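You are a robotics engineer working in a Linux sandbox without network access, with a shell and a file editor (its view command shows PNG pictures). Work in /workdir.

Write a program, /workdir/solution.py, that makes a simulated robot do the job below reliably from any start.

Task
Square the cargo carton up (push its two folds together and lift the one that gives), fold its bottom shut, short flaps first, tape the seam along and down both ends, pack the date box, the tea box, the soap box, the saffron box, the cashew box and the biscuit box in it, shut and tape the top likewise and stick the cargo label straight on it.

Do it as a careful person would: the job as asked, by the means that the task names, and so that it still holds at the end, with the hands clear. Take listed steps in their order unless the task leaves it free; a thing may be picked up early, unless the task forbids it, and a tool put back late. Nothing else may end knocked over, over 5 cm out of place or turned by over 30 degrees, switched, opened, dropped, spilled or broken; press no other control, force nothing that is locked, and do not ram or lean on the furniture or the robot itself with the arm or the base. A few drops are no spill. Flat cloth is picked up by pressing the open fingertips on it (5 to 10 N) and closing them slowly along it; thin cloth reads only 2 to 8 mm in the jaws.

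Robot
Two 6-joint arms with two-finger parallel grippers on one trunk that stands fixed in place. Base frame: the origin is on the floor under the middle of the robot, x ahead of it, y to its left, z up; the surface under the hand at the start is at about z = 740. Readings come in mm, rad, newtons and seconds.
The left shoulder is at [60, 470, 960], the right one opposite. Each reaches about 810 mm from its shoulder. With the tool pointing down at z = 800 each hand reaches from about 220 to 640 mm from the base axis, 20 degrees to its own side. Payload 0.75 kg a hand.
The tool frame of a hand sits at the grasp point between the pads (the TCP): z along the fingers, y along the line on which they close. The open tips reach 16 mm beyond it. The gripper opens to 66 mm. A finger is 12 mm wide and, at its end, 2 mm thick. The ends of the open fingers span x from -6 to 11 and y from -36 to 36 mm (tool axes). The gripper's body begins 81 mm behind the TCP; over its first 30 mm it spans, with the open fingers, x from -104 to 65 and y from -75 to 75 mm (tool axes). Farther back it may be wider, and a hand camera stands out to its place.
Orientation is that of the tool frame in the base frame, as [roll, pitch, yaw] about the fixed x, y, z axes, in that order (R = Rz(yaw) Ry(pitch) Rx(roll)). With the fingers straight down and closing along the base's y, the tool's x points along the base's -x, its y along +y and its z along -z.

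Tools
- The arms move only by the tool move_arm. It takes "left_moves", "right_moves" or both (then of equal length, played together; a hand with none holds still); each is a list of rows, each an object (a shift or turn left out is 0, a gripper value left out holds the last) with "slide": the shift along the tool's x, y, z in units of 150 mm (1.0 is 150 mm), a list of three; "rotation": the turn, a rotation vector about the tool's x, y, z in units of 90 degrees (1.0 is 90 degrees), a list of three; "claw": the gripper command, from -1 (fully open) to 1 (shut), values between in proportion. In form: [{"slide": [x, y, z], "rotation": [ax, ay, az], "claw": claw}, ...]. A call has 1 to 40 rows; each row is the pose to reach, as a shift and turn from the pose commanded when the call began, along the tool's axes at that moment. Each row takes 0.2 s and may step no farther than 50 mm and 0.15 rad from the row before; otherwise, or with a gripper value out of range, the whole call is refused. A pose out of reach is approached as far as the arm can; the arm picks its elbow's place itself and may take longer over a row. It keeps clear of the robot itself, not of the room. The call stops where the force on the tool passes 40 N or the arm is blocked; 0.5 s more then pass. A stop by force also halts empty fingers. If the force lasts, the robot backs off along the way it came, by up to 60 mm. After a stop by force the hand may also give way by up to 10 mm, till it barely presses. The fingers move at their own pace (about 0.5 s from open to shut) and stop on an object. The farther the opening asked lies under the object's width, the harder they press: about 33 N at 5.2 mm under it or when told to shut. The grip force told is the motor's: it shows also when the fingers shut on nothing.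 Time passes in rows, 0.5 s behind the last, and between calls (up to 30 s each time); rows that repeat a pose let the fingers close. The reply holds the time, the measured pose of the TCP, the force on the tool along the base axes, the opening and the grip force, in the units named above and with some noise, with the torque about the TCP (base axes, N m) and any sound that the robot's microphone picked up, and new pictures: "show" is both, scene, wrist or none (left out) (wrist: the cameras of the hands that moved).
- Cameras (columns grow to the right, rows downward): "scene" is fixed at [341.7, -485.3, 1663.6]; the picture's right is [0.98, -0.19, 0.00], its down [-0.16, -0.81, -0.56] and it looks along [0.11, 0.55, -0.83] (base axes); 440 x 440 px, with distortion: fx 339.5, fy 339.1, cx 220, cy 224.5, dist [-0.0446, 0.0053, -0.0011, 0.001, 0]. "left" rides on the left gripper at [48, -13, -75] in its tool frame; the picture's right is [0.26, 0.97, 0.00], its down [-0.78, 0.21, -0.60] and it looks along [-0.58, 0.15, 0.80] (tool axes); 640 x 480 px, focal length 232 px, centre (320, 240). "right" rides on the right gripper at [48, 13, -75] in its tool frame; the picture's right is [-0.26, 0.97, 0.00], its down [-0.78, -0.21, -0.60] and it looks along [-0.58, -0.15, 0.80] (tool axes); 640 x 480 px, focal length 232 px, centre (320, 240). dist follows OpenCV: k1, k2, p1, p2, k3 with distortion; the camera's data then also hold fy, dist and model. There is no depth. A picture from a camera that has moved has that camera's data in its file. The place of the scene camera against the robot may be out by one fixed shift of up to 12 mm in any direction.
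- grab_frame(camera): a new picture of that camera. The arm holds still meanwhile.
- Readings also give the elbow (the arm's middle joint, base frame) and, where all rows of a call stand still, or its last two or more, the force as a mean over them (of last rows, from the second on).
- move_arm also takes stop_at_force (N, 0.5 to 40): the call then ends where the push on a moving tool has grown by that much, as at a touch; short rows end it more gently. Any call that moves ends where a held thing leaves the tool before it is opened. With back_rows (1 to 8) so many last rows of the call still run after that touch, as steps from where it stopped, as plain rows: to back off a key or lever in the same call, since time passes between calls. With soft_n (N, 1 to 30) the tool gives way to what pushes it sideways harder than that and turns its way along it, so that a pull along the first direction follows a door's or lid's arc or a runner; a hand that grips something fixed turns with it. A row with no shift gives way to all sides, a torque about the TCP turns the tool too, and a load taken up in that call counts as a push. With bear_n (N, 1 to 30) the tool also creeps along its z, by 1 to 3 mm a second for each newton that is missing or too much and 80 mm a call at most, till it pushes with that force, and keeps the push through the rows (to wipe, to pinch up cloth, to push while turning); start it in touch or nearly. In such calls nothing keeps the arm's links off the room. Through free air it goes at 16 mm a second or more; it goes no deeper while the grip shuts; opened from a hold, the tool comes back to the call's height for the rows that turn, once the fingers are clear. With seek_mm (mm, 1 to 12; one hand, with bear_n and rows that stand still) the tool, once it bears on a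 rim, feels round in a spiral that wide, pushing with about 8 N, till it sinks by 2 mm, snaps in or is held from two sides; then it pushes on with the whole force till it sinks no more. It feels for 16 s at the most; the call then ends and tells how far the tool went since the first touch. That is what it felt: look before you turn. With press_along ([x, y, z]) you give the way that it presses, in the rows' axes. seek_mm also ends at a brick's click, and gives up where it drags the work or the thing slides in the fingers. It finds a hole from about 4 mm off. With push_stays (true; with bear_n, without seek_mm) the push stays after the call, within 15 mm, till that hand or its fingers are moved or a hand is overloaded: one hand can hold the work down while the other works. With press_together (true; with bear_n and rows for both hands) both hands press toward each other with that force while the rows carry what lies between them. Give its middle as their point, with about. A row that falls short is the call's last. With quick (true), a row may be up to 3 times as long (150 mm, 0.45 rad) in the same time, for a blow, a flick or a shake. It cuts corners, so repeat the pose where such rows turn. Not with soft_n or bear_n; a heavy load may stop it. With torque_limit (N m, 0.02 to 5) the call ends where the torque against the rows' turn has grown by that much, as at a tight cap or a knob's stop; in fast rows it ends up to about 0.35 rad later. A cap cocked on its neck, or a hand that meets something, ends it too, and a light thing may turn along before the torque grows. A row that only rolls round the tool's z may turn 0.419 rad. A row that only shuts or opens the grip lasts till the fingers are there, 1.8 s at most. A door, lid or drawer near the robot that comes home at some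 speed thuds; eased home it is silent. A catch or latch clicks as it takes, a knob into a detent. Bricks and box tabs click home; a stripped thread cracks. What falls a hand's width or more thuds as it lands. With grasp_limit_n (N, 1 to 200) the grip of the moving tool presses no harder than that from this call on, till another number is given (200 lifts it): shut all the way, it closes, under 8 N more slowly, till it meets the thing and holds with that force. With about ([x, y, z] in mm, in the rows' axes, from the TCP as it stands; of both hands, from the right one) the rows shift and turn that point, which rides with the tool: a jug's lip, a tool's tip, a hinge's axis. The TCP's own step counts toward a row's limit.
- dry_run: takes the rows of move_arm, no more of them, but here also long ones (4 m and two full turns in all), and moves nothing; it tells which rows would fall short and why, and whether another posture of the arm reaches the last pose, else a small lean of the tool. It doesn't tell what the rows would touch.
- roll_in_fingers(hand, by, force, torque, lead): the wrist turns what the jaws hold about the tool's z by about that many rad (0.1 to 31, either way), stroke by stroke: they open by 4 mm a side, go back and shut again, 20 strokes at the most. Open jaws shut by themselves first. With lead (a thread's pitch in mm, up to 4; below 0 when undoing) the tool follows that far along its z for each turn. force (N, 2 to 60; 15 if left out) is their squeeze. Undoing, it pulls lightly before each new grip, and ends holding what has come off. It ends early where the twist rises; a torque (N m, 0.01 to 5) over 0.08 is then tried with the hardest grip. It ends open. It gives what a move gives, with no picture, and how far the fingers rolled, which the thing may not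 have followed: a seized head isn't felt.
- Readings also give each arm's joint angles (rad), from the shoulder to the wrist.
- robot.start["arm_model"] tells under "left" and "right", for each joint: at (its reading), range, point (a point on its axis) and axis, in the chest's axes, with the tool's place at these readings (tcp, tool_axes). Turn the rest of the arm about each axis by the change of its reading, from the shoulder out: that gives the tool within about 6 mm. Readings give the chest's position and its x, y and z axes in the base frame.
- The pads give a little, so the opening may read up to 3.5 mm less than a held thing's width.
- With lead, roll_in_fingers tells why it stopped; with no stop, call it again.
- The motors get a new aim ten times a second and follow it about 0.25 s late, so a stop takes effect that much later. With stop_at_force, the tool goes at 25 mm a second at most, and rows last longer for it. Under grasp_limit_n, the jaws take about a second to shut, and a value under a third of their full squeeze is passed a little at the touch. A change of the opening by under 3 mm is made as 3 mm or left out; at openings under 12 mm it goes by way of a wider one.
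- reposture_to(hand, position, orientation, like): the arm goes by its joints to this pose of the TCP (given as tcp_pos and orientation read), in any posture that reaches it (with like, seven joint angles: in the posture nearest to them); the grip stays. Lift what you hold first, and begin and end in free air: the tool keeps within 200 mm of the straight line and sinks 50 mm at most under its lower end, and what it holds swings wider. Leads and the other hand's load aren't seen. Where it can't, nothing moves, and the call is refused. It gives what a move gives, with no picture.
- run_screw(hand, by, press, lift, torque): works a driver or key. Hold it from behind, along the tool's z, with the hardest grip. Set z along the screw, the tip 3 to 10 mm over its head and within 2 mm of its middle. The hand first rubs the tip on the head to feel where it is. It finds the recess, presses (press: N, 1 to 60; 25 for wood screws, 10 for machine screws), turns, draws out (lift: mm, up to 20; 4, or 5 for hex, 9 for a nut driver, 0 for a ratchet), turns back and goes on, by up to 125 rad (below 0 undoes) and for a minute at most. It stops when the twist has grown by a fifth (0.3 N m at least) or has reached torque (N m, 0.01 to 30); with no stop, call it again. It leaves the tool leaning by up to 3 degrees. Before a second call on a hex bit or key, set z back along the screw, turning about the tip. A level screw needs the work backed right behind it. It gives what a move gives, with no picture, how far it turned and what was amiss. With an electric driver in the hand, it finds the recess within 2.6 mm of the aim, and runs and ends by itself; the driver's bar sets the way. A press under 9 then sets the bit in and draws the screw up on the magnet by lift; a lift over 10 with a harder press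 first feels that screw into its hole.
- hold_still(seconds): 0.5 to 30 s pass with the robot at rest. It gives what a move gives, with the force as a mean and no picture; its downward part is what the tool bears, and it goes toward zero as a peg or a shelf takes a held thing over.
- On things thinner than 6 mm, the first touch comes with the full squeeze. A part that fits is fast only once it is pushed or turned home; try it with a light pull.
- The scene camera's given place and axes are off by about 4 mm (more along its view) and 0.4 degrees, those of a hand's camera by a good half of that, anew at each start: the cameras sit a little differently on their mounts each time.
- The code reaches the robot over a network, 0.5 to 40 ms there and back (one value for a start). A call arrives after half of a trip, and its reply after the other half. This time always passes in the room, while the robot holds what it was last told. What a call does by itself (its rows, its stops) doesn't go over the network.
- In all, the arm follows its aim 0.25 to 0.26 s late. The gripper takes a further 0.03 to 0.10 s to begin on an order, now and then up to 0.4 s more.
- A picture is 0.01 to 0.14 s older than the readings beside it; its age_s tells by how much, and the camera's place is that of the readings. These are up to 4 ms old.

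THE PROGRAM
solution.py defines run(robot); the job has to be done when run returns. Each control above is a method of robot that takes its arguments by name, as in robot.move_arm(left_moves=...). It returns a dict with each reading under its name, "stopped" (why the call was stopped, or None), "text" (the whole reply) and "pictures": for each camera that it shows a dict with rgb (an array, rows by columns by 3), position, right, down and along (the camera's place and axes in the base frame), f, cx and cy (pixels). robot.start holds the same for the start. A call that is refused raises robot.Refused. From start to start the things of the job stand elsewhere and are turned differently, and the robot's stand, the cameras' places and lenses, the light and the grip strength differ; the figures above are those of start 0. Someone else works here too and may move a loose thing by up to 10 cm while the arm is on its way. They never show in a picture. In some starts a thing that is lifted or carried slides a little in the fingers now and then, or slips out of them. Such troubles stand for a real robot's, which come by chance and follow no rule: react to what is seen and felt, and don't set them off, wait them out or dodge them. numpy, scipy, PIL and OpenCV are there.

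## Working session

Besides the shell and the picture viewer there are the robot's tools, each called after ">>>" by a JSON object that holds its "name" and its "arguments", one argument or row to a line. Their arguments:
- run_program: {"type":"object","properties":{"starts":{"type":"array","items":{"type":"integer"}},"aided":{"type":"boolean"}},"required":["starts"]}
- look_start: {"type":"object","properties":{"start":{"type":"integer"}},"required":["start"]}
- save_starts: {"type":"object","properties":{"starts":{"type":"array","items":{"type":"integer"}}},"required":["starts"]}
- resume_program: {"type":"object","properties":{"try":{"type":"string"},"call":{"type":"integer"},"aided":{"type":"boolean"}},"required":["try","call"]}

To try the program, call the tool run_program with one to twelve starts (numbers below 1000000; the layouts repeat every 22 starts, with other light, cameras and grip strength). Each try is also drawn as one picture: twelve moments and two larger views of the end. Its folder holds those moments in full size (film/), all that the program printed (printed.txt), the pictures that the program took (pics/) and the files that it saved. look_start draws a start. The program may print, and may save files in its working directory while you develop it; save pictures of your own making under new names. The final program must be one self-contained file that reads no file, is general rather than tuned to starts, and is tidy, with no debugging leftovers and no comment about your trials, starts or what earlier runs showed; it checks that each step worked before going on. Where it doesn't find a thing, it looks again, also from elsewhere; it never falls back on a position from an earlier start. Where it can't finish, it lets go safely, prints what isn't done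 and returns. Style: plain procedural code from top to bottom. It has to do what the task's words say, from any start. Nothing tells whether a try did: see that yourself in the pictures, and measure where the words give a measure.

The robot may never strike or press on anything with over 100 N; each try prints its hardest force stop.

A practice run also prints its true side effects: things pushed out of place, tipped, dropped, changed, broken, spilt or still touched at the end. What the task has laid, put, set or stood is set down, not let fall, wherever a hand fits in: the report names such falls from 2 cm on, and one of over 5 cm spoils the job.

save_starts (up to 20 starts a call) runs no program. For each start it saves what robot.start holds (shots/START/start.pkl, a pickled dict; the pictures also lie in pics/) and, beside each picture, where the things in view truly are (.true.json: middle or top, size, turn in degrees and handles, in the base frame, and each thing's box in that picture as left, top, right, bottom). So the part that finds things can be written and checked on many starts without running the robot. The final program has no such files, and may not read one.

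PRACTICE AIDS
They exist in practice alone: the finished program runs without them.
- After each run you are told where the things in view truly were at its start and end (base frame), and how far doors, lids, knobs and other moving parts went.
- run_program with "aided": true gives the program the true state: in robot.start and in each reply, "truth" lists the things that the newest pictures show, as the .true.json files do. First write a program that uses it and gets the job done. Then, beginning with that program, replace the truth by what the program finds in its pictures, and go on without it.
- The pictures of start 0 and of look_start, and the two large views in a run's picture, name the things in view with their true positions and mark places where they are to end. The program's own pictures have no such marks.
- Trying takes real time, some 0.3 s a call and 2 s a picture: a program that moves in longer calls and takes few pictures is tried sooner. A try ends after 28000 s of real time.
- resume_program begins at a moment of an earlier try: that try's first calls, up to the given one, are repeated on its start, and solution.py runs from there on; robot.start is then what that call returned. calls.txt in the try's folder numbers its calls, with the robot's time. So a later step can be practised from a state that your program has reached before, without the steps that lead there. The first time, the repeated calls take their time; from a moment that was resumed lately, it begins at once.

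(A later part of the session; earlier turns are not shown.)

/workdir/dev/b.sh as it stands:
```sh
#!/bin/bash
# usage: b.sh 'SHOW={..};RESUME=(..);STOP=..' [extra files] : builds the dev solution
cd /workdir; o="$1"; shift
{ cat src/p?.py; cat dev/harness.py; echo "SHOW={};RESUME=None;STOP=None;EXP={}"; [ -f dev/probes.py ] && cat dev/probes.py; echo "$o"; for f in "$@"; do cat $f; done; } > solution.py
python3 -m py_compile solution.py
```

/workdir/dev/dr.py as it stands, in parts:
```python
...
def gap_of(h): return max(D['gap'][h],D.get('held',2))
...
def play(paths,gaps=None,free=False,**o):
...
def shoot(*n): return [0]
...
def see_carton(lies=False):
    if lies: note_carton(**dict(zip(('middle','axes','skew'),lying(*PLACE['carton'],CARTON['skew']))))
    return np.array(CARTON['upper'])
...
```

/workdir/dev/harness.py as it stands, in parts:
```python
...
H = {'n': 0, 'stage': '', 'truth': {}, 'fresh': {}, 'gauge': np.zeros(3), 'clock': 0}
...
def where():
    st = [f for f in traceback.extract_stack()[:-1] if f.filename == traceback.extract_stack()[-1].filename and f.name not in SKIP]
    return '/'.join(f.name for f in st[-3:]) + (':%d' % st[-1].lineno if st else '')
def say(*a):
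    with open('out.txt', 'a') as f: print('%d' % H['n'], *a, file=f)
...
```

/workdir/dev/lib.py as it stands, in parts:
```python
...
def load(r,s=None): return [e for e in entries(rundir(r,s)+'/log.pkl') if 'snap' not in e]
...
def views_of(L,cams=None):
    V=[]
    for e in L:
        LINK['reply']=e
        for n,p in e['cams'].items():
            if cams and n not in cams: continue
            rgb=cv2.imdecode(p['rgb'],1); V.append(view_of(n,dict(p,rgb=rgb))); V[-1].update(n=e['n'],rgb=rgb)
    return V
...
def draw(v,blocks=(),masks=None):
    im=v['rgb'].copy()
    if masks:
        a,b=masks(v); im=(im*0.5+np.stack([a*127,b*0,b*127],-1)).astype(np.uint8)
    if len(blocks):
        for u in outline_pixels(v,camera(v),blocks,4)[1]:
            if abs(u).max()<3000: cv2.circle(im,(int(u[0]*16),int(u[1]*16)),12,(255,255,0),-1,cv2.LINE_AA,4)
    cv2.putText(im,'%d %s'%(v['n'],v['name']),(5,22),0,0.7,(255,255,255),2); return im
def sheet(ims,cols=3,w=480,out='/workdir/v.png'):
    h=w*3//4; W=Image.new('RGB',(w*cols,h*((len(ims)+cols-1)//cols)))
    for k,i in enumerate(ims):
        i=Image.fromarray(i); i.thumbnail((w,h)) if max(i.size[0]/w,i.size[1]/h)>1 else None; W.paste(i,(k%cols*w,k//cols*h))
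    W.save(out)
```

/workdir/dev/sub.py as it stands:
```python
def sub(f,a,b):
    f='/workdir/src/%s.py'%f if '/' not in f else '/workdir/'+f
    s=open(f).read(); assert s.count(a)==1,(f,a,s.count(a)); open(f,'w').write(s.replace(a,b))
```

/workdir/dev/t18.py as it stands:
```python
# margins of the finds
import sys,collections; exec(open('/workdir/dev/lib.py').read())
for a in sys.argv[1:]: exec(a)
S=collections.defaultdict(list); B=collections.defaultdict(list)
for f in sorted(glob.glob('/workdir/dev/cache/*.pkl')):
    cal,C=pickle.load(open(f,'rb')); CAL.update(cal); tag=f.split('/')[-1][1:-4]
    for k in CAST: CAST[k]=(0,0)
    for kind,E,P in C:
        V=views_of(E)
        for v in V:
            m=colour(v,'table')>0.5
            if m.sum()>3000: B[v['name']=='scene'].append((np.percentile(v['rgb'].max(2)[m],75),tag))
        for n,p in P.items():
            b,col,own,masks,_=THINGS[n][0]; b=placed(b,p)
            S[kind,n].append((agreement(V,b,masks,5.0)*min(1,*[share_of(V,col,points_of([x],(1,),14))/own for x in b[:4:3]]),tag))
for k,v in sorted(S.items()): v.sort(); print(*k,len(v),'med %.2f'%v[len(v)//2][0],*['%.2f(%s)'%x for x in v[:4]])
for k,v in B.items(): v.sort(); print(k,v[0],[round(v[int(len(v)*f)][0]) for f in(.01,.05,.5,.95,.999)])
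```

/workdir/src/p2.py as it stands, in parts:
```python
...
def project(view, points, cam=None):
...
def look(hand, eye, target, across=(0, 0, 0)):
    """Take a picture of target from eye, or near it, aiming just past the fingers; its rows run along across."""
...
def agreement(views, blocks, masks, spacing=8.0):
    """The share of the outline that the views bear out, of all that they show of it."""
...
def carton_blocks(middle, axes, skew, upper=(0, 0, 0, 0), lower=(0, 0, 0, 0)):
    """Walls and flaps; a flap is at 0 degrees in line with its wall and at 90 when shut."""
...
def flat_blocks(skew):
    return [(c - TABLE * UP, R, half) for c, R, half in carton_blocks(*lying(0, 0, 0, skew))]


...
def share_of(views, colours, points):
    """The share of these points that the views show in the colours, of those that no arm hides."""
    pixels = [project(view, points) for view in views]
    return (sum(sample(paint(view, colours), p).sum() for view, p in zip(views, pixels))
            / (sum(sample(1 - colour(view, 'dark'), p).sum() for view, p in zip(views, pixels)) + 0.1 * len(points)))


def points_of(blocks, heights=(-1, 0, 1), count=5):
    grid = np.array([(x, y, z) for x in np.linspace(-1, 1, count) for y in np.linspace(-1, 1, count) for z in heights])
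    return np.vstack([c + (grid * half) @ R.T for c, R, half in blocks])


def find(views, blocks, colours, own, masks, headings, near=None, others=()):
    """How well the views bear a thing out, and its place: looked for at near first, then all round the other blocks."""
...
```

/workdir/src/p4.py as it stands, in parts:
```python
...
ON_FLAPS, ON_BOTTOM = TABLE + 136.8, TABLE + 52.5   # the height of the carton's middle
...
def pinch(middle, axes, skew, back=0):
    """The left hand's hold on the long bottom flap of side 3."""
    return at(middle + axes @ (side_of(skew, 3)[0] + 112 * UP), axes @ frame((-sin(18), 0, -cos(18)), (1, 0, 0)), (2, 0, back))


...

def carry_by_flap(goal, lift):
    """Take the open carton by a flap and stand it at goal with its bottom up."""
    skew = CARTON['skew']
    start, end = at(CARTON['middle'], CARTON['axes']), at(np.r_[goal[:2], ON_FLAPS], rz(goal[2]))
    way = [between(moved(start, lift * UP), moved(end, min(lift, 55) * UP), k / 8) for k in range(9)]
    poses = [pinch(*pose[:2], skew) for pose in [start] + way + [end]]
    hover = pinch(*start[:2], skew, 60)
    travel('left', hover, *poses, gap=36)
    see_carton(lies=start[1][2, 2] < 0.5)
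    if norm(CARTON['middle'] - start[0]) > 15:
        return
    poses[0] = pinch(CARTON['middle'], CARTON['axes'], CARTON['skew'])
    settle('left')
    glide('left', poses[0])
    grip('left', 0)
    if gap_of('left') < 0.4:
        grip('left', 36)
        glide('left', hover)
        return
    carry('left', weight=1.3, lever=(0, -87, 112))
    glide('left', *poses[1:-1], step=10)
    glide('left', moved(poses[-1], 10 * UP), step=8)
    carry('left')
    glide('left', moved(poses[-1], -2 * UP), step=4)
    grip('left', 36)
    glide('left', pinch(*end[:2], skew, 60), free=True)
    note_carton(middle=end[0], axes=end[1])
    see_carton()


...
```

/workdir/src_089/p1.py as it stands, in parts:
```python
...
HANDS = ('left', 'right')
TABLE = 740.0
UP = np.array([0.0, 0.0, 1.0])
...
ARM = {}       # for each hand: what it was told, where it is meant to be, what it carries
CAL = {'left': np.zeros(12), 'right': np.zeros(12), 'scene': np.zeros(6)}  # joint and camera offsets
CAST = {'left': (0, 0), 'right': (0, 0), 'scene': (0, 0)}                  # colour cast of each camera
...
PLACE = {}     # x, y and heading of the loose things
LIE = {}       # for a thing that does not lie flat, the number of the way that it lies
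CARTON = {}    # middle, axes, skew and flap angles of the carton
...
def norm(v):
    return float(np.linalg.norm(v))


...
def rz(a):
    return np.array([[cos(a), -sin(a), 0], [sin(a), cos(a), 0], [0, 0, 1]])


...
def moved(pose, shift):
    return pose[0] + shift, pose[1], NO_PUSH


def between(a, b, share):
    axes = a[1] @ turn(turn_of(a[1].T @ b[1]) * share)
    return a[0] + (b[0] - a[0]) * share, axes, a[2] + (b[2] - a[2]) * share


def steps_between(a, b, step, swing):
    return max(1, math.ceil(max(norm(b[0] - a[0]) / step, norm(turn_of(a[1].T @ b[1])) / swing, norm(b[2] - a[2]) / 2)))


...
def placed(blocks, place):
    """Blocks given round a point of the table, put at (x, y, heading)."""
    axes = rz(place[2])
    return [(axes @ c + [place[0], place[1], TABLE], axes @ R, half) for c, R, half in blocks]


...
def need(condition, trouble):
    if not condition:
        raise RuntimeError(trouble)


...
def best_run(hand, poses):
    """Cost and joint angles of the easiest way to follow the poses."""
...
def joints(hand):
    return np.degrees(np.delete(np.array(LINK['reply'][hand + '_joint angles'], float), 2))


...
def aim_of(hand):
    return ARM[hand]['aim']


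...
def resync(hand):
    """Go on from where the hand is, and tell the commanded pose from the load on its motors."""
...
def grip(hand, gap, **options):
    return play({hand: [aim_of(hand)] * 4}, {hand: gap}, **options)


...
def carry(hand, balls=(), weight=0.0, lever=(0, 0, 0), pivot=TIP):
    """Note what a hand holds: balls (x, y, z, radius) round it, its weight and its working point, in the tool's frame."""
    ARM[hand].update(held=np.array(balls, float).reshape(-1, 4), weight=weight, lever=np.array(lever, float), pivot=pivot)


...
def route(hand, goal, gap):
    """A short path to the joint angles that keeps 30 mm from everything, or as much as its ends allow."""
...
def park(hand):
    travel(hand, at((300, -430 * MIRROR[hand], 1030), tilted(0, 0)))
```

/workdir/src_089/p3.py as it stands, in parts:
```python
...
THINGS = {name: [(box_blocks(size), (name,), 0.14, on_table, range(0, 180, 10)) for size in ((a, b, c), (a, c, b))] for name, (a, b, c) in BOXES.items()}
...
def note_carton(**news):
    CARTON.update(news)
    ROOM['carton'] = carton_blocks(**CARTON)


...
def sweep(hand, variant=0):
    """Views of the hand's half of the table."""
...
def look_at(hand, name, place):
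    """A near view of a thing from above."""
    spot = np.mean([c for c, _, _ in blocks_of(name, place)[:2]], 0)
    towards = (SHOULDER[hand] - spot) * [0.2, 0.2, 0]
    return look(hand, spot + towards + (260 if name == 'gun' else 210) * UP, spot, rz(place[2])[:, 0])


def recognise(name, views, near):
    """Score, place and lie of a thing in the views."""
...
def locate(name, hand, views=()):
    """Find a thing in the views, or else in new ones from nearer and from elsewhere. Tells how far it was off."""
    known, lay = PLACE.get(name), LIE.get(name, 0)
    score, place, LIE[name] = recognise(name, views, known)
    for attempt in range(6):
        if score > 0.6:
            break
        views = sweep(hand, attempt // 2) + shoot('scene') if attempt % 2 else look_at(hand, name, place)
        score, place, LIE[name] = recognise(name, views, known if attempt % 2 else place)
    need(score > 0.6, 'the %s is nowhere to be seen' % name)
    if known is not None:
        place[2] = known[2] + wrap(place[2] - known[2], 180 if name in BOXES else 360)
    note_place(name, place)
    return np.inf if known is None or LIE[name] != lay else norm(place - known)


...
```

```bash
cd /workdir; cat > /tmp/v2.py <<'EOF'
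def view_of(name, picture):
    """A picture with its camera's data and its hue and saturation, freed of the brightness and cast that the table shows."""
    def shades(gain):
        soft = cv2.GaussianBlur(picture['rgb'].astype(np.float32), (0, 0), max(0.7, gain / 2)) * gain + 6
        return soft, np.log(soft[..., 0] / soft[..., 1]), np.log(soft[..., 1] / soft[..., 2]), soft.max(2) - 6

    gain = 1.0
    for _ in range(2):
        soft, rg, gb, light = shades(gain)
        table = (rg < -0.08) & (rg > -0.4) & (gb > -0.05) & (gb < 0.3) & (light > min(60, np.percentile(light, 90) / 2))
        if table.sum() > 6000:
            CAST[name] = (np.median(rg[table]) + 0.2, np.median(gb[table]) - 0.13)
            gain *= 130 / np.clip(np.percentile(light[table], 75), 45, 190)
    rg, gb = rg - CAST[name][0], gb - CAST[name][1]
    return {'name': name, 'soft': soft, 'light': light, 'hue': np.degrees(np.arctan2(gb, rg)), 'sat': np.hypot(rg, gb), 'colours': {},
            'eye': np.array(picture['position'], float), 'axes': np.column_stack([picture['right'], picture['down'], picture['along']]),
            'focus': np.array([picture['f'], picture.get('fy', picture['f'])]), 'centre': np.array([picture['cx'], picture['cy']]) - 0.5,
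            'lens': np.array(picture.get('dist', np.zeros(5)), float), 'q': joints(name) if name in HANDS else None}
EOF
python3 dev/t18.py "exec(open('/tmp/v2.py').read())" > /tmp/o1 & python3 dev/t18.py "exec(open('/tmp/v2.py').read()); COLOURS['table']=(147,28,0.1,0.36); COLOURS['tea']=(140,18,0.4,9)" > /tmp/o2; wait; cat /tmp/o1; grep -v "label\|leaf\|False\|True" /tmp/o2
```

```text
over biscuit 31 med 0.88 0.24(89_32) 0.71(88_38) 0.73(89_33) 0.75(88_19)
over cashew 21 med 0.85 0.63(88_19) 0.63(88_12) 0.67(89_41) 0.73(89_33)
over date 24 med 0.96 0.71(88_22) 0.75(88_39) 0.76(88_12) 0.77(88_35)
over gun 46 med 0.78 0.32(88_12) 0.43(88_12) 0.44(89_33) 0.60(88_35)
over label 18 med 0.87 0.82(88_22) 0.82(88_12) 0.84(88_27) 0.84(88_29)
over saffron 21 med 0.93 0.57(89_54) 0.57(88_32) 0.61(89_32) 0.71(88_39)
over soap 23 med 0.92 0.46(88_19) 0.53(89_44) 0.60(89_44) 0.70(89_41)
over tea 24 med 0.83 0.67(89_41) 0.67(88_39) 0.71(88_22) 0.74(89_49)
survey biscuit 31 med 0.96 0.80(88_35) 0.82(85_9) 0.82(85_1) 0.89(89_33)
survey carton 31 med 0.90 0.81(89_55) 0.81(85_14) 0.82(88_12) 0.83(88_19)
survey cashew 31 med 0.94 0.77(88_35) 0.82(85_9) 0.83(85_14) 0.85(89_41)
survey date 31 med 0.94 0.81(88_28) 0.84(89_28) 0.85(85_14) 0.86(88_35)
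survey gun 31 med 0.90 0.70(88_19) 0.76(88_12) 0.76(88_37) 0.79(88_35)
survey label 31 med 0.88 0.46(85_3) 0.70(88_12) 0.80(88_35) 0.83(85_4)
survey leaflet 31 med 0.68 0.54(85_5) 0.56(88_12) 0.59(88_22) 0.60(85_3)
survey saffron 31 med 0.96 0.87(85_9) 0.89(88_29) 0.91(88_35) 0.93(89_49)
survey soap 31 med 0.96 0.67(88_35) 0.73(88_37) 0.81(88_12) 0.85(89_44)
survey tea 31 med 0.79 0.60(88_33) 0.66(85_5) 0.67(89_55) 0.68(89_33)
False (np.float64(49.0), '89_32') [52, 62, 150, 176, 199]
True (np.float64(116.0), '89_53') [118, 119, 143, 165, 173]
over biscuit 31 med 0.88 0.23(89_32) 0.71(88_38) 0.73(89_33) 0.75(88_19)
over cashew 21 med 0.84 0.63(88_19) 0.63(88_12) 0.67(89_41) 0.73(89_33)
over date 24 med 0.96 0.71(88_22) 0.75(88_39) 0.76(88_12) 0.77(88_35)
over gun 46 med 0.78 0.32(88_12) 0.43(88_12) 0.44(89_33) 0.60(88_35)
over saffron 21 med 0.93 0.57(89_54) 0.57(88_32) 0.61(89_32) 0.70(88_39)
over soap 23 med 0.92 0.46(88_19) 0.53(89_44) 0.60(89_44) 0.70(89_41)
over tea 24 med 0.83 0.67(88_39) 0.67(89_41) 0.72(88_22) 0.72(89_49)
survey biscuit 31 med 0.96 0.80(88_35) 0.82(85_9) 0.82(85_1) 0.89(89_33)
survey carton 31 med 0.90 0.81(89_55) 0.81(85_14) 0.82(88_12) 0.83(88_19)
survey cashew 31 med 0.94 0.77(88_35) 0.82(85_9) 0.83(85_14) 0.85(89_41)
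survey date 31 med 0.94 0.81(88_28) 0.84(89_28) 0.85(85_14) 0.86(88_37)
survey gun 31 med 0.90 0.70(88_19) 0.76(88_12) 0.76(88_37) 0.79(88_35)
survey saffron 31 med 0.96 0.87(85_9) 0.89(88_29) 0.91(88_35) 0.93(89_41)
survey soap 31 med 0.96 0.67(88_35) 0.72(88_37) 0.80(88_12) 0.85(89_44)
survey tea 31 med 0.82 0.63(88_33) 0.67(85_5) 0.68(89_55) 0.68(89_49)
```

```bash
cd /workdir; cat > /tmp/a.py <<'EOF'
exec(open('/workdir/dev/lib.py').read())
ims=[]
for f,name in (('088_19','soap'),('088_12','gun'),('089_33','gun'),('089_54','saffron'),('088_19','cashew'),('089_41','tea')):
    cal,C=pickle.load(open('dev/cache/%s.pkl'%f,'rb')); CAL.update(cal); R=[]
    for kind,E,P in C:
        if kind=='over' and name in P:
            V=views_of(E); b,col,own,masks,_=THINGS[name][0]; b=placed(b,P[name]); R.append((agreement(V,b,masks,5.0),V,b))
    sc,V,b=min(R,key=lambda x:x[0]); print(f,name,[round(agreement([v],b,masks,5.0),2) for v in V],[round(share_of(V,col,points_of([x],(1,),14)),2) for x in b[:4:3]])
    u=project(V[0],b[0][0][None])[0].astype(int).clip(60,380); ims+=[cv2.resize(draw(V[0],b,masks)[u[1]-45:u[1]+45,u[0]-60:u[0]+60],(400,300)),draw(V[1],b,masks)]
sheet(ims,4,400)
EOF
python3 /tmp/a.py
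```

```text
088_19 soap [np.float32(0.32), np.float32(0.58)] [np.float32(0.25)]
088_12 gun [np.float32(0.47), np.float32(0.32)] [np.float32(0.76), np.float32(0.51)]
089_33 gun [np.float32(0.33), np.float32(0.74)] [np.float32(0.64), np.float32(0.44)]
089_54 saffron [np.float32(0.18), np.float32(0.9)] [np.float32(0.31)]
088_19 cashew [np.float32(0.45), np.float32(0.81)] [np.float32(0.43)]
089_41 tea [np.float32(0.42), np.float32(0.93)] [np.float32(0.53)]
```

View /workdir/v.png

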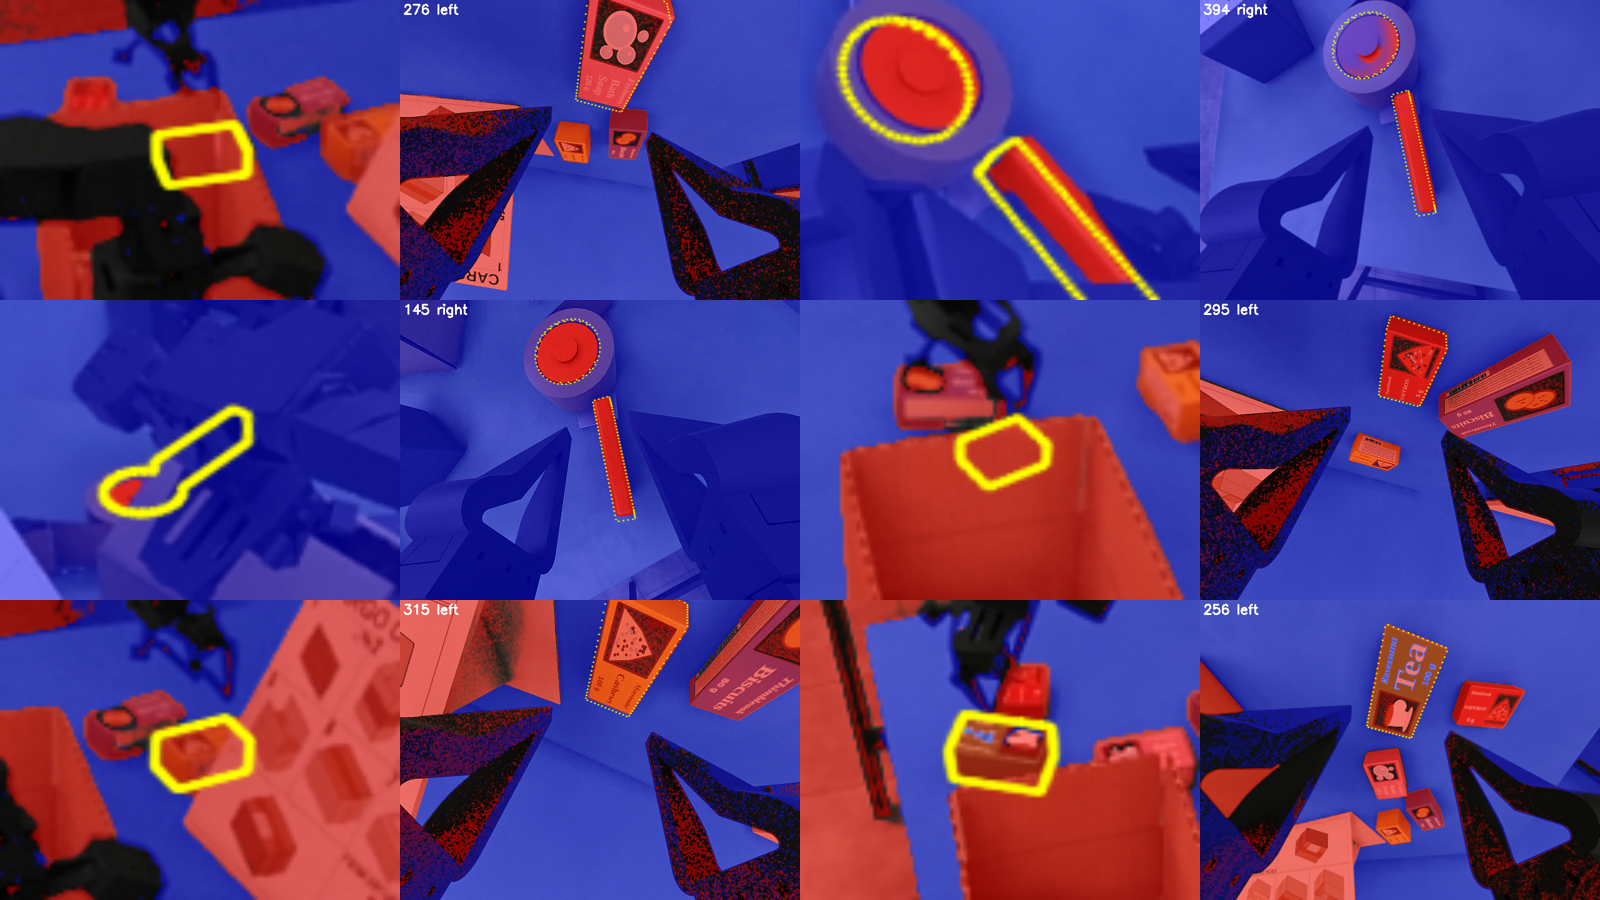

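```bash
cd /workdir; cat > /tmp/a.py <<'EOF'
import sys,collections; exec(open('/workdir/dev/lib.py').read())
S=collections.defaultdict(list)
for f in sorted(glob.glob('/workdir/dev/cache/*.pkl'))[int(sys.argv[1])::2]:
    cal,C=pickle.load(open(f,'rb')); CAL.update(cal); tag=f.split('/')[-1][1:-4]
    for kind,E,P in C[1:]:
        V=views_of(E)[1:]
        for n,p in P.items():
            sc,pl=find(V,*THINGS[n][0],p+[4,-3,2]); S[n].append((sc,tag,norm(pl-p)))
for k,v in sorted(S.items()): v.sort(); print(k,len(v),'med %.2f'%v[len(v)//2][0],*['%.2f(%s)'%x[:2] for x in v[:3]],'shift',np.sort([x[2] for x in v])[[len(v)//2,-2,-1]])
EOF
python3 /tmp/a.py 0 > /tmp/o1 & python3 /tmp/a.py 1; wait; cat /tmp/o1
```

```text
biscuit 15 med 0.74 0.40(89_33) 0.55(88_28) 0.57(89_41) shift [ 3.4  9.6 10.2]
cashew 12 med 0.71 0.58(88_38) 0.62(89_45) 0.62(89_49) shift [3.4 5.5 5.5]
date 15 med 0.94 0.82(88_35) 0.85(89_41) 0.92(88_35) shift [0.1 1.8 2.5]
gun 27 med 0.71 0.16(88_12) 0.21(88_12) 0.29(89_41) shift [0.4 3.1 4.4]
label 9 med 0.93 0.86(89_28) 0.92(89_54) 0.92(89_41) shift [0.  0.2 1.2]
saffron 12 med 0.92 0.73(88_32) 0.87(89_49) 0.88(89_33) shift [1.2 1.6 7. ]
soap 12 med 0.85 0.49(89_54) 0.62(89_45) 0.70(89_49) shift [1.6 7.  8.3]
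tea 15 med 0.91 0.77(89_45) 0.81(88_38) 0.84(89_45) shift [ 0.1  1.3 11. ]
biscuit 16 med 0.89 0.54(88_19) 0.59(89_32) 0.64(88_39) shift [2.  6.  9.3]
cashew 9 med 0.75 0.27(88_39) 0.44(89_38) 0.65(88_19) shift [1.2 3.7 5.5]
date 9 med 0.94 0.81(88_39) 0.86(89_32) 0.92(88_37) shift [0.1 0.1 3.5]
gun 19 med 0.76 0.41(89_44) 0.57(89_32) 0.65(88_37) shift [0.3 1.7 1.8]
label 9 med 0.92 0.87(88_27) 0.89(89_38) 0.91(88_29) shift [0.1 0.1 0.1]
saffron 9 med 0.92 0.56(88_29) 0.65(89_44) 0.86(88_39) shift [0.1 1.3 6.4]
soap 11 med 0.72 0.38(88_27) 0.56(88_19) 0.59(89_44) shift [1.6 6.3 9.1]
tea 9 med 0.93 0.80(89_38) 0.91(89_47) 0.91(89_32) shift [0.1 1.4 6.4]
```

```bash
cd /workdir; cat > /tmp/e5.py <<'EOF'
exec(open('/workdir/dev/sub.py').read())
sub('p3', """    score, place, LIE[name] = recognise(name, views, known)
    for attempt in range(6):
        if score > 0.6:
            break
        views = sweep(hand, attempt // 2) + shoot('scene') if attempt % 2 else look_at(hand, name, place)
        score, place, LIE[name] = recognise(name, views, known if attempt % 2 else place)
    need(score > 0.6, 'the %s is nowhere to be seen' % name)
""", """    finds = [recognise(name, views, known)]
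    for attempt in range(6):
        score, place, LIE[name] = finds[-1]
        if score > 0.6:
            break
        views = sweep(hand, attempt // 2) + shoot('scene') if attempt % 2 else look_at(hand, name, place)
        finds.append(recognise(name, views, known if attempt % 2 else place))
    score, place, LIE[name] = max(finds, key=lambda x: x[0])
    need(score > 0.42, 'the %s is nowhere to be seen' % name)
""")
sub('p4', """def carry_by_flap(goal, lift):
""", '''def find_fallen_carton():
    """See whether the carton has come to lie or to stand, and where."""
    park('left')
    views = shoot('scene') + look('left', CARTON['middle'] + [-80, 180, 330], CARTON['middle'])
    on_side = find(views, flat_blocks(5), ('brown',), 0.14, card_in_room, range(-80, 81, 5))
    on_flaps = find(views, carton_blocks((ON_FLAPS - TABLE) * UP, np.eye(3), 5), ('brown',), 0.14, card_in_room, range(55, 235, 5))
    place = PLACE['carton'] = max(on_side, on_flaps, key=lambda x: x[0])[1]
    note_carton(middle=np.r_[place[:2], ON_FLAPS], axes=rz(place[2]), skew=5)
    see_carton(lies=on_side[0] > on_flaps[0])


def carry_by_flap(goal, lift):
''')
sub('p4', """    carry('left', weight=1.3, lever=(0, -87, 112))
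    glide('left', *poses[1:-1], step=10)
    glide('left', moved(poses[-1], 10 * UP), step=8)
    carry('left')
    glide('left', moved(poses[-1], -2 * UP), step=4)
    grip('left', 36)
    glide('left', pinch(*end[:2], skew, 60), free=True)
    note_carton(middle=end[0], axes=end[1])
    see_carton()
""", """    ARM['left']['taken'] = poses[0]
    carry('left', [(0, 0, 0, 1)], 1.3, (0, -87, 112))
    held = glide('left', *poses[1:-1], step=10) and glide('left', moved(poses[-1], 10 * UP), step=8)
    carry('left')
    if held:
        glide('left', moved(poses[-1], -2 * UP), step=4)
    grip('left', 36)
    glide('left', moved(aim_of('left'), -60 * aim_of('left')[1][:, 2]), free=True)
    note_carton(middle=end[0], axes=end[1])
    if held:
        see_carton()
    else:
        find_fallen_carton()
""")
EOF
python3 /tmp/e5.py; cat > dev/x2.py <<'EOF'
# emulated slips: DROPS = list of (text in where(), number of the occurrence)
DICE = {}
def emulate(hand, path):
    k = max(1, int(len(path) * DICE['d'].uniform(0.1, 0.95))); n = min(len(path), k + 3); held = ARM[hand]['held']; ARM[hand]['held'] = held[:0]
    play({hand: path[:n]}, {hand: ([None] * k + [66] * 3)[:n]}); grip(hand, 66); grip(hand, 0); ARM[hand]['held'] = held
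    say('!! DROP', where(), k, len(path), path[k - 1][0]); resync(hand); return False
def due(hand):
    if 'd' not in DICE:
        DICE['d'] = np.random.default_rng(int(abs(H['gauge'][0]) * 1e4)); DICE['plan'] = PLAN(DICE['d']); DICE['count'] = {}
    if not len(ARM[hand]['held']) or gap_of(hand) < 0.4: return False
    f = [x.name for x in traceback.extract_stack() if x.name in DICE['plan']]
    if not f: return False
    DICE['count'][f[-1]] = DICE['count'].get(f[-1], 0) + 1
    return DICE['count'][f[-1]] in DICE['plan'][f[-1]]
_travel, _glide = travel, glide
def travel(hand, *poses, gap=None):
    if due(hand): return emulate(hand, route(hand, best_run(hand, poses)[1][0], gap_of(hand)))
    return _travel(hand, *poses, gap=gap)
def glide(hand, *poses, **k):
    if len(poses) == 9 and 'carry_by_flap' in where() and due(hand):
        st = [aim_of(hand)] + list(poses)
        return emulate(hand, [between(a, b, (i + 1) / n) for a, b in zip(st, st[1:]) for n in [steps_between(a, b, 10, 5.7)] for i in range(n)])
    return _glide(hand, *poses, **k)
EOF
dev/b.sh "PLAN=lambda d:{'carry_by_flap':[1] if d.random()<0.5 else [], 'lay_tape':[1], 'put_gun_down':[1] if d.random()<0.3 else []}; STOP='flip'" dev/x2.py; python3 dev/dr.py 0,9 | cut -c1-400
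```

```text
0 917s cpu 24 drag carton [427. 107.  17.]->[460.  90.  12.] cost 4 drag gun [ 710. -356.   92.]->[ 670. -336.   92.] drag gun [ 670. -336.   92.]->[ 610. -336.   92.] drag gun [ 610. -336.   92.]->[ 610. -336.   71.] soap 15/-20 drag gun [ 550. -356.   92.]->[ 710. -356.   92.] | slide_carton:62 r strain -5; slide_carton:63 r strain -5; stick_label:85 arms 3; stick_label:95 l carton -9
9 895s cpu 14 drag carton [470. 135.   0.]->[480. 130.  12.] cost 5 saffron 1010/0 drag saffron [665. 215.  65.]->[585. 275.  65.] | take_box:114 l cashew 0; slide_carton:62 r strain -5; slide_carton:63 r strain -5; stick_label:85 arms 3; stick_label:95 l carton -9
```

>>> {"name": "run_program", "arguments": {
  "starts": [53,55,56,57,58,59,60,61,62,63,66,46],
  "aided": true
}}

```text
start 53: the program ran to its end; ended at 692 s after 302 calls; force stops 0; side effects: parcel gun is still touched; picture: runs/090_start53/film.png
truly, at the start (base frame, mm): date box middle [371.0, 329.0, 758.0], turned -19.0 degrees; cargo carton inside top [425.0, 135.0, 828.0], turned -90.0 degrees; tea box middle [377.0, 463.0, 760.0], turned 9.0 degrees; soap box middle [562.0, 521.0, 755.0], turned 177.0 degrees; saffron box middle [665.0, 215.0, 751.0], turned 65.0 degrees; cashew box middle [525.0, 334.0, 759.0], turned -3.0 degrees; biscuit box middle [581.0, 437.0, 757.0], turned 15.0 degrees; cargo label middle [370.0, -265.0, 815.0], turned -90.0 degrees; cargo carton left bottom flap middle [380.0, 170.0, 749.0], turned to 0.0 degrees (shut 90.0, open 0.0); cargo carton back bottom flap middle [376.0, -35.0, 752.0], turned to 0.0 degrees (shut 90.0, open 0.0); cargo carton left wall middle [470.0, 170.0, 749.0], turned to 2.0 degrees (shut 90.0, open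 0.0); cargo carton front bottom flap middle [376.0, 135.0, 742.0], turned to 0.0 degrees (shut 90.0, open 0.0); cargo carton right bottom flap middle [380.0, -70.0, 745.0], turned to -0.0 degrees (shut 90.0, open 0.0); cargo carton back wall middle [470.0, -35.0, 752.0], turned to 178.0 degrees (shut 90.0, open 0.0); cargo carton right wall middle [470.0, -70.0, 745.0], turned to 2.0 degrees (shut 90.0, open 0.0); cargo carton left top flap middle [560.0, 170.0, 749.0], turned to 0.0 degrees (shut 90.0, open 0.0)
truly, at the end (base frame, mm): cargo carton middle [393.0, -136.0, 876.0], turned -29.0 degrees; date box middle [371.0, 329.0, 758.0], turned -19.0 degrees; cargo carton inside top [435.0, -60.0, 921.0], turned -29.0 degrees; tea box middle [377.0, 463.0, 760.0], turned 9.0 degrees; soap box middle [562.0, 521.0, 755.0], turned 177.0 degrees; saffron box middle [665.0, 215.0, 751.0], turned 65.0 degrees; cashew box middle [525.0, 334.0, 759.0], turned -3.0 degrees; biscuit box middle [581.0, 437.0, 757.0], turned 15.0 degrees; cargo label middle [370.0, -265.0, 815.0], turned -90.0 degrees; label feeder middle [396.0, -265.0, 777.0], turned -90.0 degrees; cargo carton front bottom flap middle [414.0, -98.0, 927.0], turned to 90.4 degrees (shut 90.0, open 0.0); red tape gun middle [220.0, 151.0, 786.0], turned -83.0 degrees; cargo carton front top flap middle [394.0, -135.0, 783.0], turned to 0.9 degrees (shut 90.0, open 0.0); cargo carton right bottom flap middle [508.0, -98.0, 923.0], turned to 90.5 degrees (shut 90.0, open 0.0); cargo carton left bottom flap middle [369.0, -25.0, 923.0], turned to 90.1 degrees (shut 90.0, open 0.0); cargo carton right wall middle [545.0, -120.0, 876.0], turned to 87.8 degrees (shut 90.0, open 0.0)
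truly, parts that move: cargo carton left bottom flap turns from 90 (shut) to 0 (open) degrees: 0 at the start, 0 to 109.9 on the way, 90.1 at the end; cargo carton back bottom flap turns from 90 (shut) to 0 (open) degrees: 0 at the start, -2.7 to 90.3 on the way, 90.3 at the end; cargo carton left wall turns from 90 (shut) to 0 (open) degrees: 2 at the start, 2 to 104.2 on the way, 87.8 at the end; cargo carton front bottom flap turns from 90 (shut) to 0 (open) degrees: 0 at the start, -1.5 to 90.4 on the way, 90.4 at the end; cargo carton right bottom flap turns from 90 (shut) to 0 (open) degrees: -0 at the start, -0 to 111.5 on the way, 90.5 at the end; cargo carton back wall turns from 90 (shut) to 0 (open) degrees: 178 at the start, 45 to 178 on the way, 92.2 at the end; cargo carton right wall turns from 90 (shut) to 0 (open) degrees: 2 at the start, 2 to 135 on the way, 87.8 at the end; cargo carton left top flap turns from 90 (shut) to 0 (open) degrees: 0 at the start, 0 to 0 on the way, -0 at the end
Taping is broken off, as the tape gun slipped.
Stopped, as the right arm is held up. Not done: tape1, flip, pack, slide, shut2, tape2, label, home.

start 55: the program ran to its end; ended at 666 s after 262 calls; force stops 0; side effects: none; picture: runs/090_start55/film.png
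truly, at the start (base frame, mm): cargo carton middle [311.0, 112.0, 742.0], turned -89.0 degrees; date box middle [289.0, 348.0, 758.0], turned -81.0 degrees; cargo carton inside top [266.0, 112.0, 828.0], turned -89.0 degrees; tea box middle [246.0, 534.0, 760.0], turned -135.0 degrees; soap box middle [415.0, 323.0, 755.0], turned -93.0 degrees; saffron box middle [369.0, 468.0, 751.0], turned -90.0 degrees; cashew box middle [502.0, 336.0, 759.0], turned 113.0 degrees; biscuit box middle [506.0, 547.0, 757.0], turned 141.0 degrees; cargo label middle [298.0, -289.0, 815.0], turned -71.0 degrees; cargo carton back wall middle [312.0, -58.0, 752.0], turned to 178.0 degrees (shut 90.0, open 0.0); cargo carton back bottom flap middle [218.0, -58.0, 752.0], turned to 0.0 degrees (shut 90.0, open 0.0); cargo carton front bottom flap middle [217.0, 111.0, 742.0], turned to 0.0 degrees (shut 90.0, open 0.0); cargo carton left wall middle [310.0, 147.0, 749.0], turned to 2.0 degrees (shut 90.0, open 0.0); cargo carton back top flap middle [406.0, -57.0, 752.0], turned to 0.0 degrees (shut 90.0, open 0.0); cargo carton left bottom flap middle [220.0, 147.0, 749.0], turned to 0.0 degrees (shut 90.0, open 0.0); cargo carton front top flap middle [405.0, 113.0, 742.0], turned to 0.0 degrees (shut 90.0, open 0.0)
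truly, at the end (base frame, mm): cargo carton middle [389.0, -143.0, 876.0], turned -31.0 degrees; date box middle [289.0, 348.0, 758.0], turned -81.0 degrees; cargo carton inside top [435.0, -70.0, 921.0], turned -31.0 degrees; tea box middle [246.0, 534.0, 760.0], turned -135.0 degrees; soap box middle [415.0, 323.0, 755.0], turned -93.0 degrees; saffron box middle [369.0, 468.0, 751.0], turned -90.0 degrees; cashew box middle [502.0, 336.0, 759.0], turned 113.0 degrees; biscuit box middle [506.0, 547.0, 757.0], turned 141.0 degrees; cargo label middle [298.0, -289.0, 815.0], turned -71.0 degrees; label feeder middle [323.0, -281.0, 777.0], turned -71.0 degrees; cargo carton front bottom flap middle [412.0, -107.0, 927.0], turned to 90.4 degrees (shut 90.0, open 0.0); cargo carton front top flap middle [390.0, -143.0, 783.0], turned to 1.2 degrees (shut 90.0, open 0.0); cargo carton left bottom flap middle [370.0, -31.0, 923.0], turned to 90.6 degrees (shut 90.0, open 0.0); red tape gun middle [323.0, 80.0, 769.0], turned 61.0 degrees; cargo carton back bottom flap middle [463.0, -36.0, 927.0], turned to 90.4 degrees (shut 90.0, open 0.0)
truly, parts that move: cargo carton back wall turns from 90 (shut) to 0 (open) degrees: 178 at the start, 45 to 178 on the way, 92.3 at the end; cargo carton back bottom flap turns from 90 (shut) to 0 (open) degrees: 0 at the start, -2.5 to 90.4 on the way, 90.4 at the end; cargo carton front bottom flap turns from 90 (shut) to 0 (open) degrees: 0 at the start, -1.5 to 90.4 on the way, 90.4 at the end; cargo carton left wall turns from 90 (shut) to 0 (open) degrees: 2 at the start, 2 to 108.5 on the way, 87.7 at the end; cargo carton back top flap turns from 90 (shut) to 0 (open) degrees: 0 at the start, -1.5 to 0 on the way, 0 at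 the end; cargo carton left bottom flap turns from 90 (shut) to 0 (open) degrees: 0 at the start, 0 to 110.9 on the way, 90.6 at the end; cargo carton front top flap turns from 90 (shut) to 0 (open) degrees: 0 at the start, 0 to 4.9 on the way, 1.2 at the end; cargo carton left top flap turns from 90 (shut) to 0 (open) degrees: 0 at the start, 0 to 1.5 on the way, 1.5 at the end
Taping is broken off, as the tape gun slipped.
Stopped, as the right arm has no free way. Not done: tape1, flip, pack, slide, shut2, tape2, label, home.

start 56: the program ran to its end; ended at 669 s after 303 calls; force stops 0; side effects: none; picture: runs/090_start56/film.png
truly, at the start (base frame, mm): cargo carton middle [376.0, 77.0, 742.0], turned -76.0 degrees; date box middle [337.0, 308.0, 758.0], turned -19.0 degrees; cargo carton inside top [333.0, 66.0, 828.0], turned -76.0 degrees; tea box middle [338.0, 442.0, 760.0], turned -9.0 degrees; soap box middle [393.0, 540.0, 755.0], turned -132.0 degrees; saffron box middle [554.0, 480.0, 751.0], turned -97.0 degrees; cashew box middle [465.0, 319.0, 759.0], turned -86.0 degrees; biscuit box middle [614.0, 360.0, 757.0], turned 22.0 degrees; cargo label middle [321.0, -319.0, 815.0], turned -60.0 degrees; cargo carton front bottom flap middle [285.0, 53.0, 742.0], turned to 0.0 degrees (shut 90.0, open 0.0); cargo carton back bottom flap middle [327.0, -111.0, 752.0], turned to 0.0 degrees (shut 90.0, open 0.0); cargo carton left bottom flap middle [280.0, 88.0, 749.0], turned to 0.0 degrees (shut 90.0, open 0.0); cargo carton back wall middle [418.0, -88.0, 752.0], turned to 178.0 degrees (shut 90.0, open 0.0); cargo carton left wall middle [367.0, 111.0, 749.0], turned to 2.0 degrees (shut 90.0, open 0.0); cargo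 carton front top flap middle [467.0, 100.0, 742.0], turned to 0.0 degrees (shut 90.0, open 0.0); cargo carton back top flap middle [509.0, -65.0, 752.0], turned to 0.0 degrees (shut 90.0, open 0.0)
truly, at the end (base frame, mm): cargo carton middle [430.0, -158.0, 876.0], turned -29.0 degrees; date box middle [337.0, 308.0, 758.0], turned -19.0 degrees; cargo carton inside top [472.0, -83.0, 921.0], turned -29.0 degrees; tea box middle [338.0, 442.0, 760.0], turned -9.0 degrees; soap box middle [393.0, 540.0, 755.0], turned -132.0 degrees; saffron box middle [554.0, 480.0, 751.0], turned -97.0 degrees; cashew box middle [465.0, 319.0, 759.0], turned -86.0 degrees; biscuit box middle [614.0, 360.0, 757.0], turned 22.0 degrees; cargo label middle [321.0, -319.0, 815.0], turned -60.0 degrees; label feeder middle [343.0, -306.0, 777.0], turned -60.0 degrees; cargo carton front bottom flap middle [451.0, -121.0, 927.0], turned to 90.4 degrees (shut 90.0, open 0.0); cargo carton front top flap middle [430.0, -157.0, 783.0], turned to 1.2 degrees (shut 90.0, open 0.0); cargo carton right bottom flap middle [545.0, -121.0, 923.0], turned to 90.6 degrees (shut 90.0, open 0.0); cargo carton left bottom flap middle [406.0, -47.0, 923.0], turned to 90.1 degrees (shut 90.0, open 0.0); cargo carton right wall middle [581.0, -144.0, 876.0], turned to 87.8 degrees (shut 90.0, open 0.0); cargo carton left wall middle [369.0, -24.0, 876.0], turned to 87.8 degrees (shut 90.0, open 0.0)
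truly, parts that move: cargo carton front bottom flap turns from 90 (shut) to 0 (open) degrees: 0 at the start, -1.3 to 90.4 on the way, 90.4 at the end; cargo carton back bottom flap turns from 90 (shut) to 0 (open) degrees: 0 at the start, -2.8 to 90.3 on the way, 90.3 at the end; cargo carton left bottom flap turns from 90 (shut) to 0 (open) degrees: 0 at the start, 0 to 117.4 on the way, 90.1 at the end; cargo carton back wall turns from 90 (shut) to 0 (open) degrees: 178 at the start, 45 to 178 on the way, 92.2 at the end; cargo carton left wall turns from 90 (shut) to 0 (open) degrees: 2 at the start, 2 to 108.3 on the way, 87.8 at the end; cargo carton front top flap turns from 90 (shut) to 0 (open) degrees: 0 at the start, 0 to 3.5 on the way, 1.2 at the end; cargo carton back top flap turns from 90 (shut) to 0 (open) degrees: 0 at the start, -1.6 to 0.1 on the way, 0.1 at the end; cargo carton left top flap turns from 90 (shut) to 0 (open) degrees: 0 at the start, 0 to 0.4 on the way, 0.4 at the end
Taping is broken off, as the tape gun slipped.
Stopped, as the gun is nowhere to be seen. Not done: tape1, flip, pack, slide, shut2, tape2, label, home.

start 57: the program ran to its end; ended at 571 s after 250 calls; force stops 0; side effects: parcel gun is still touched; picture: runs/090_start57/film.png
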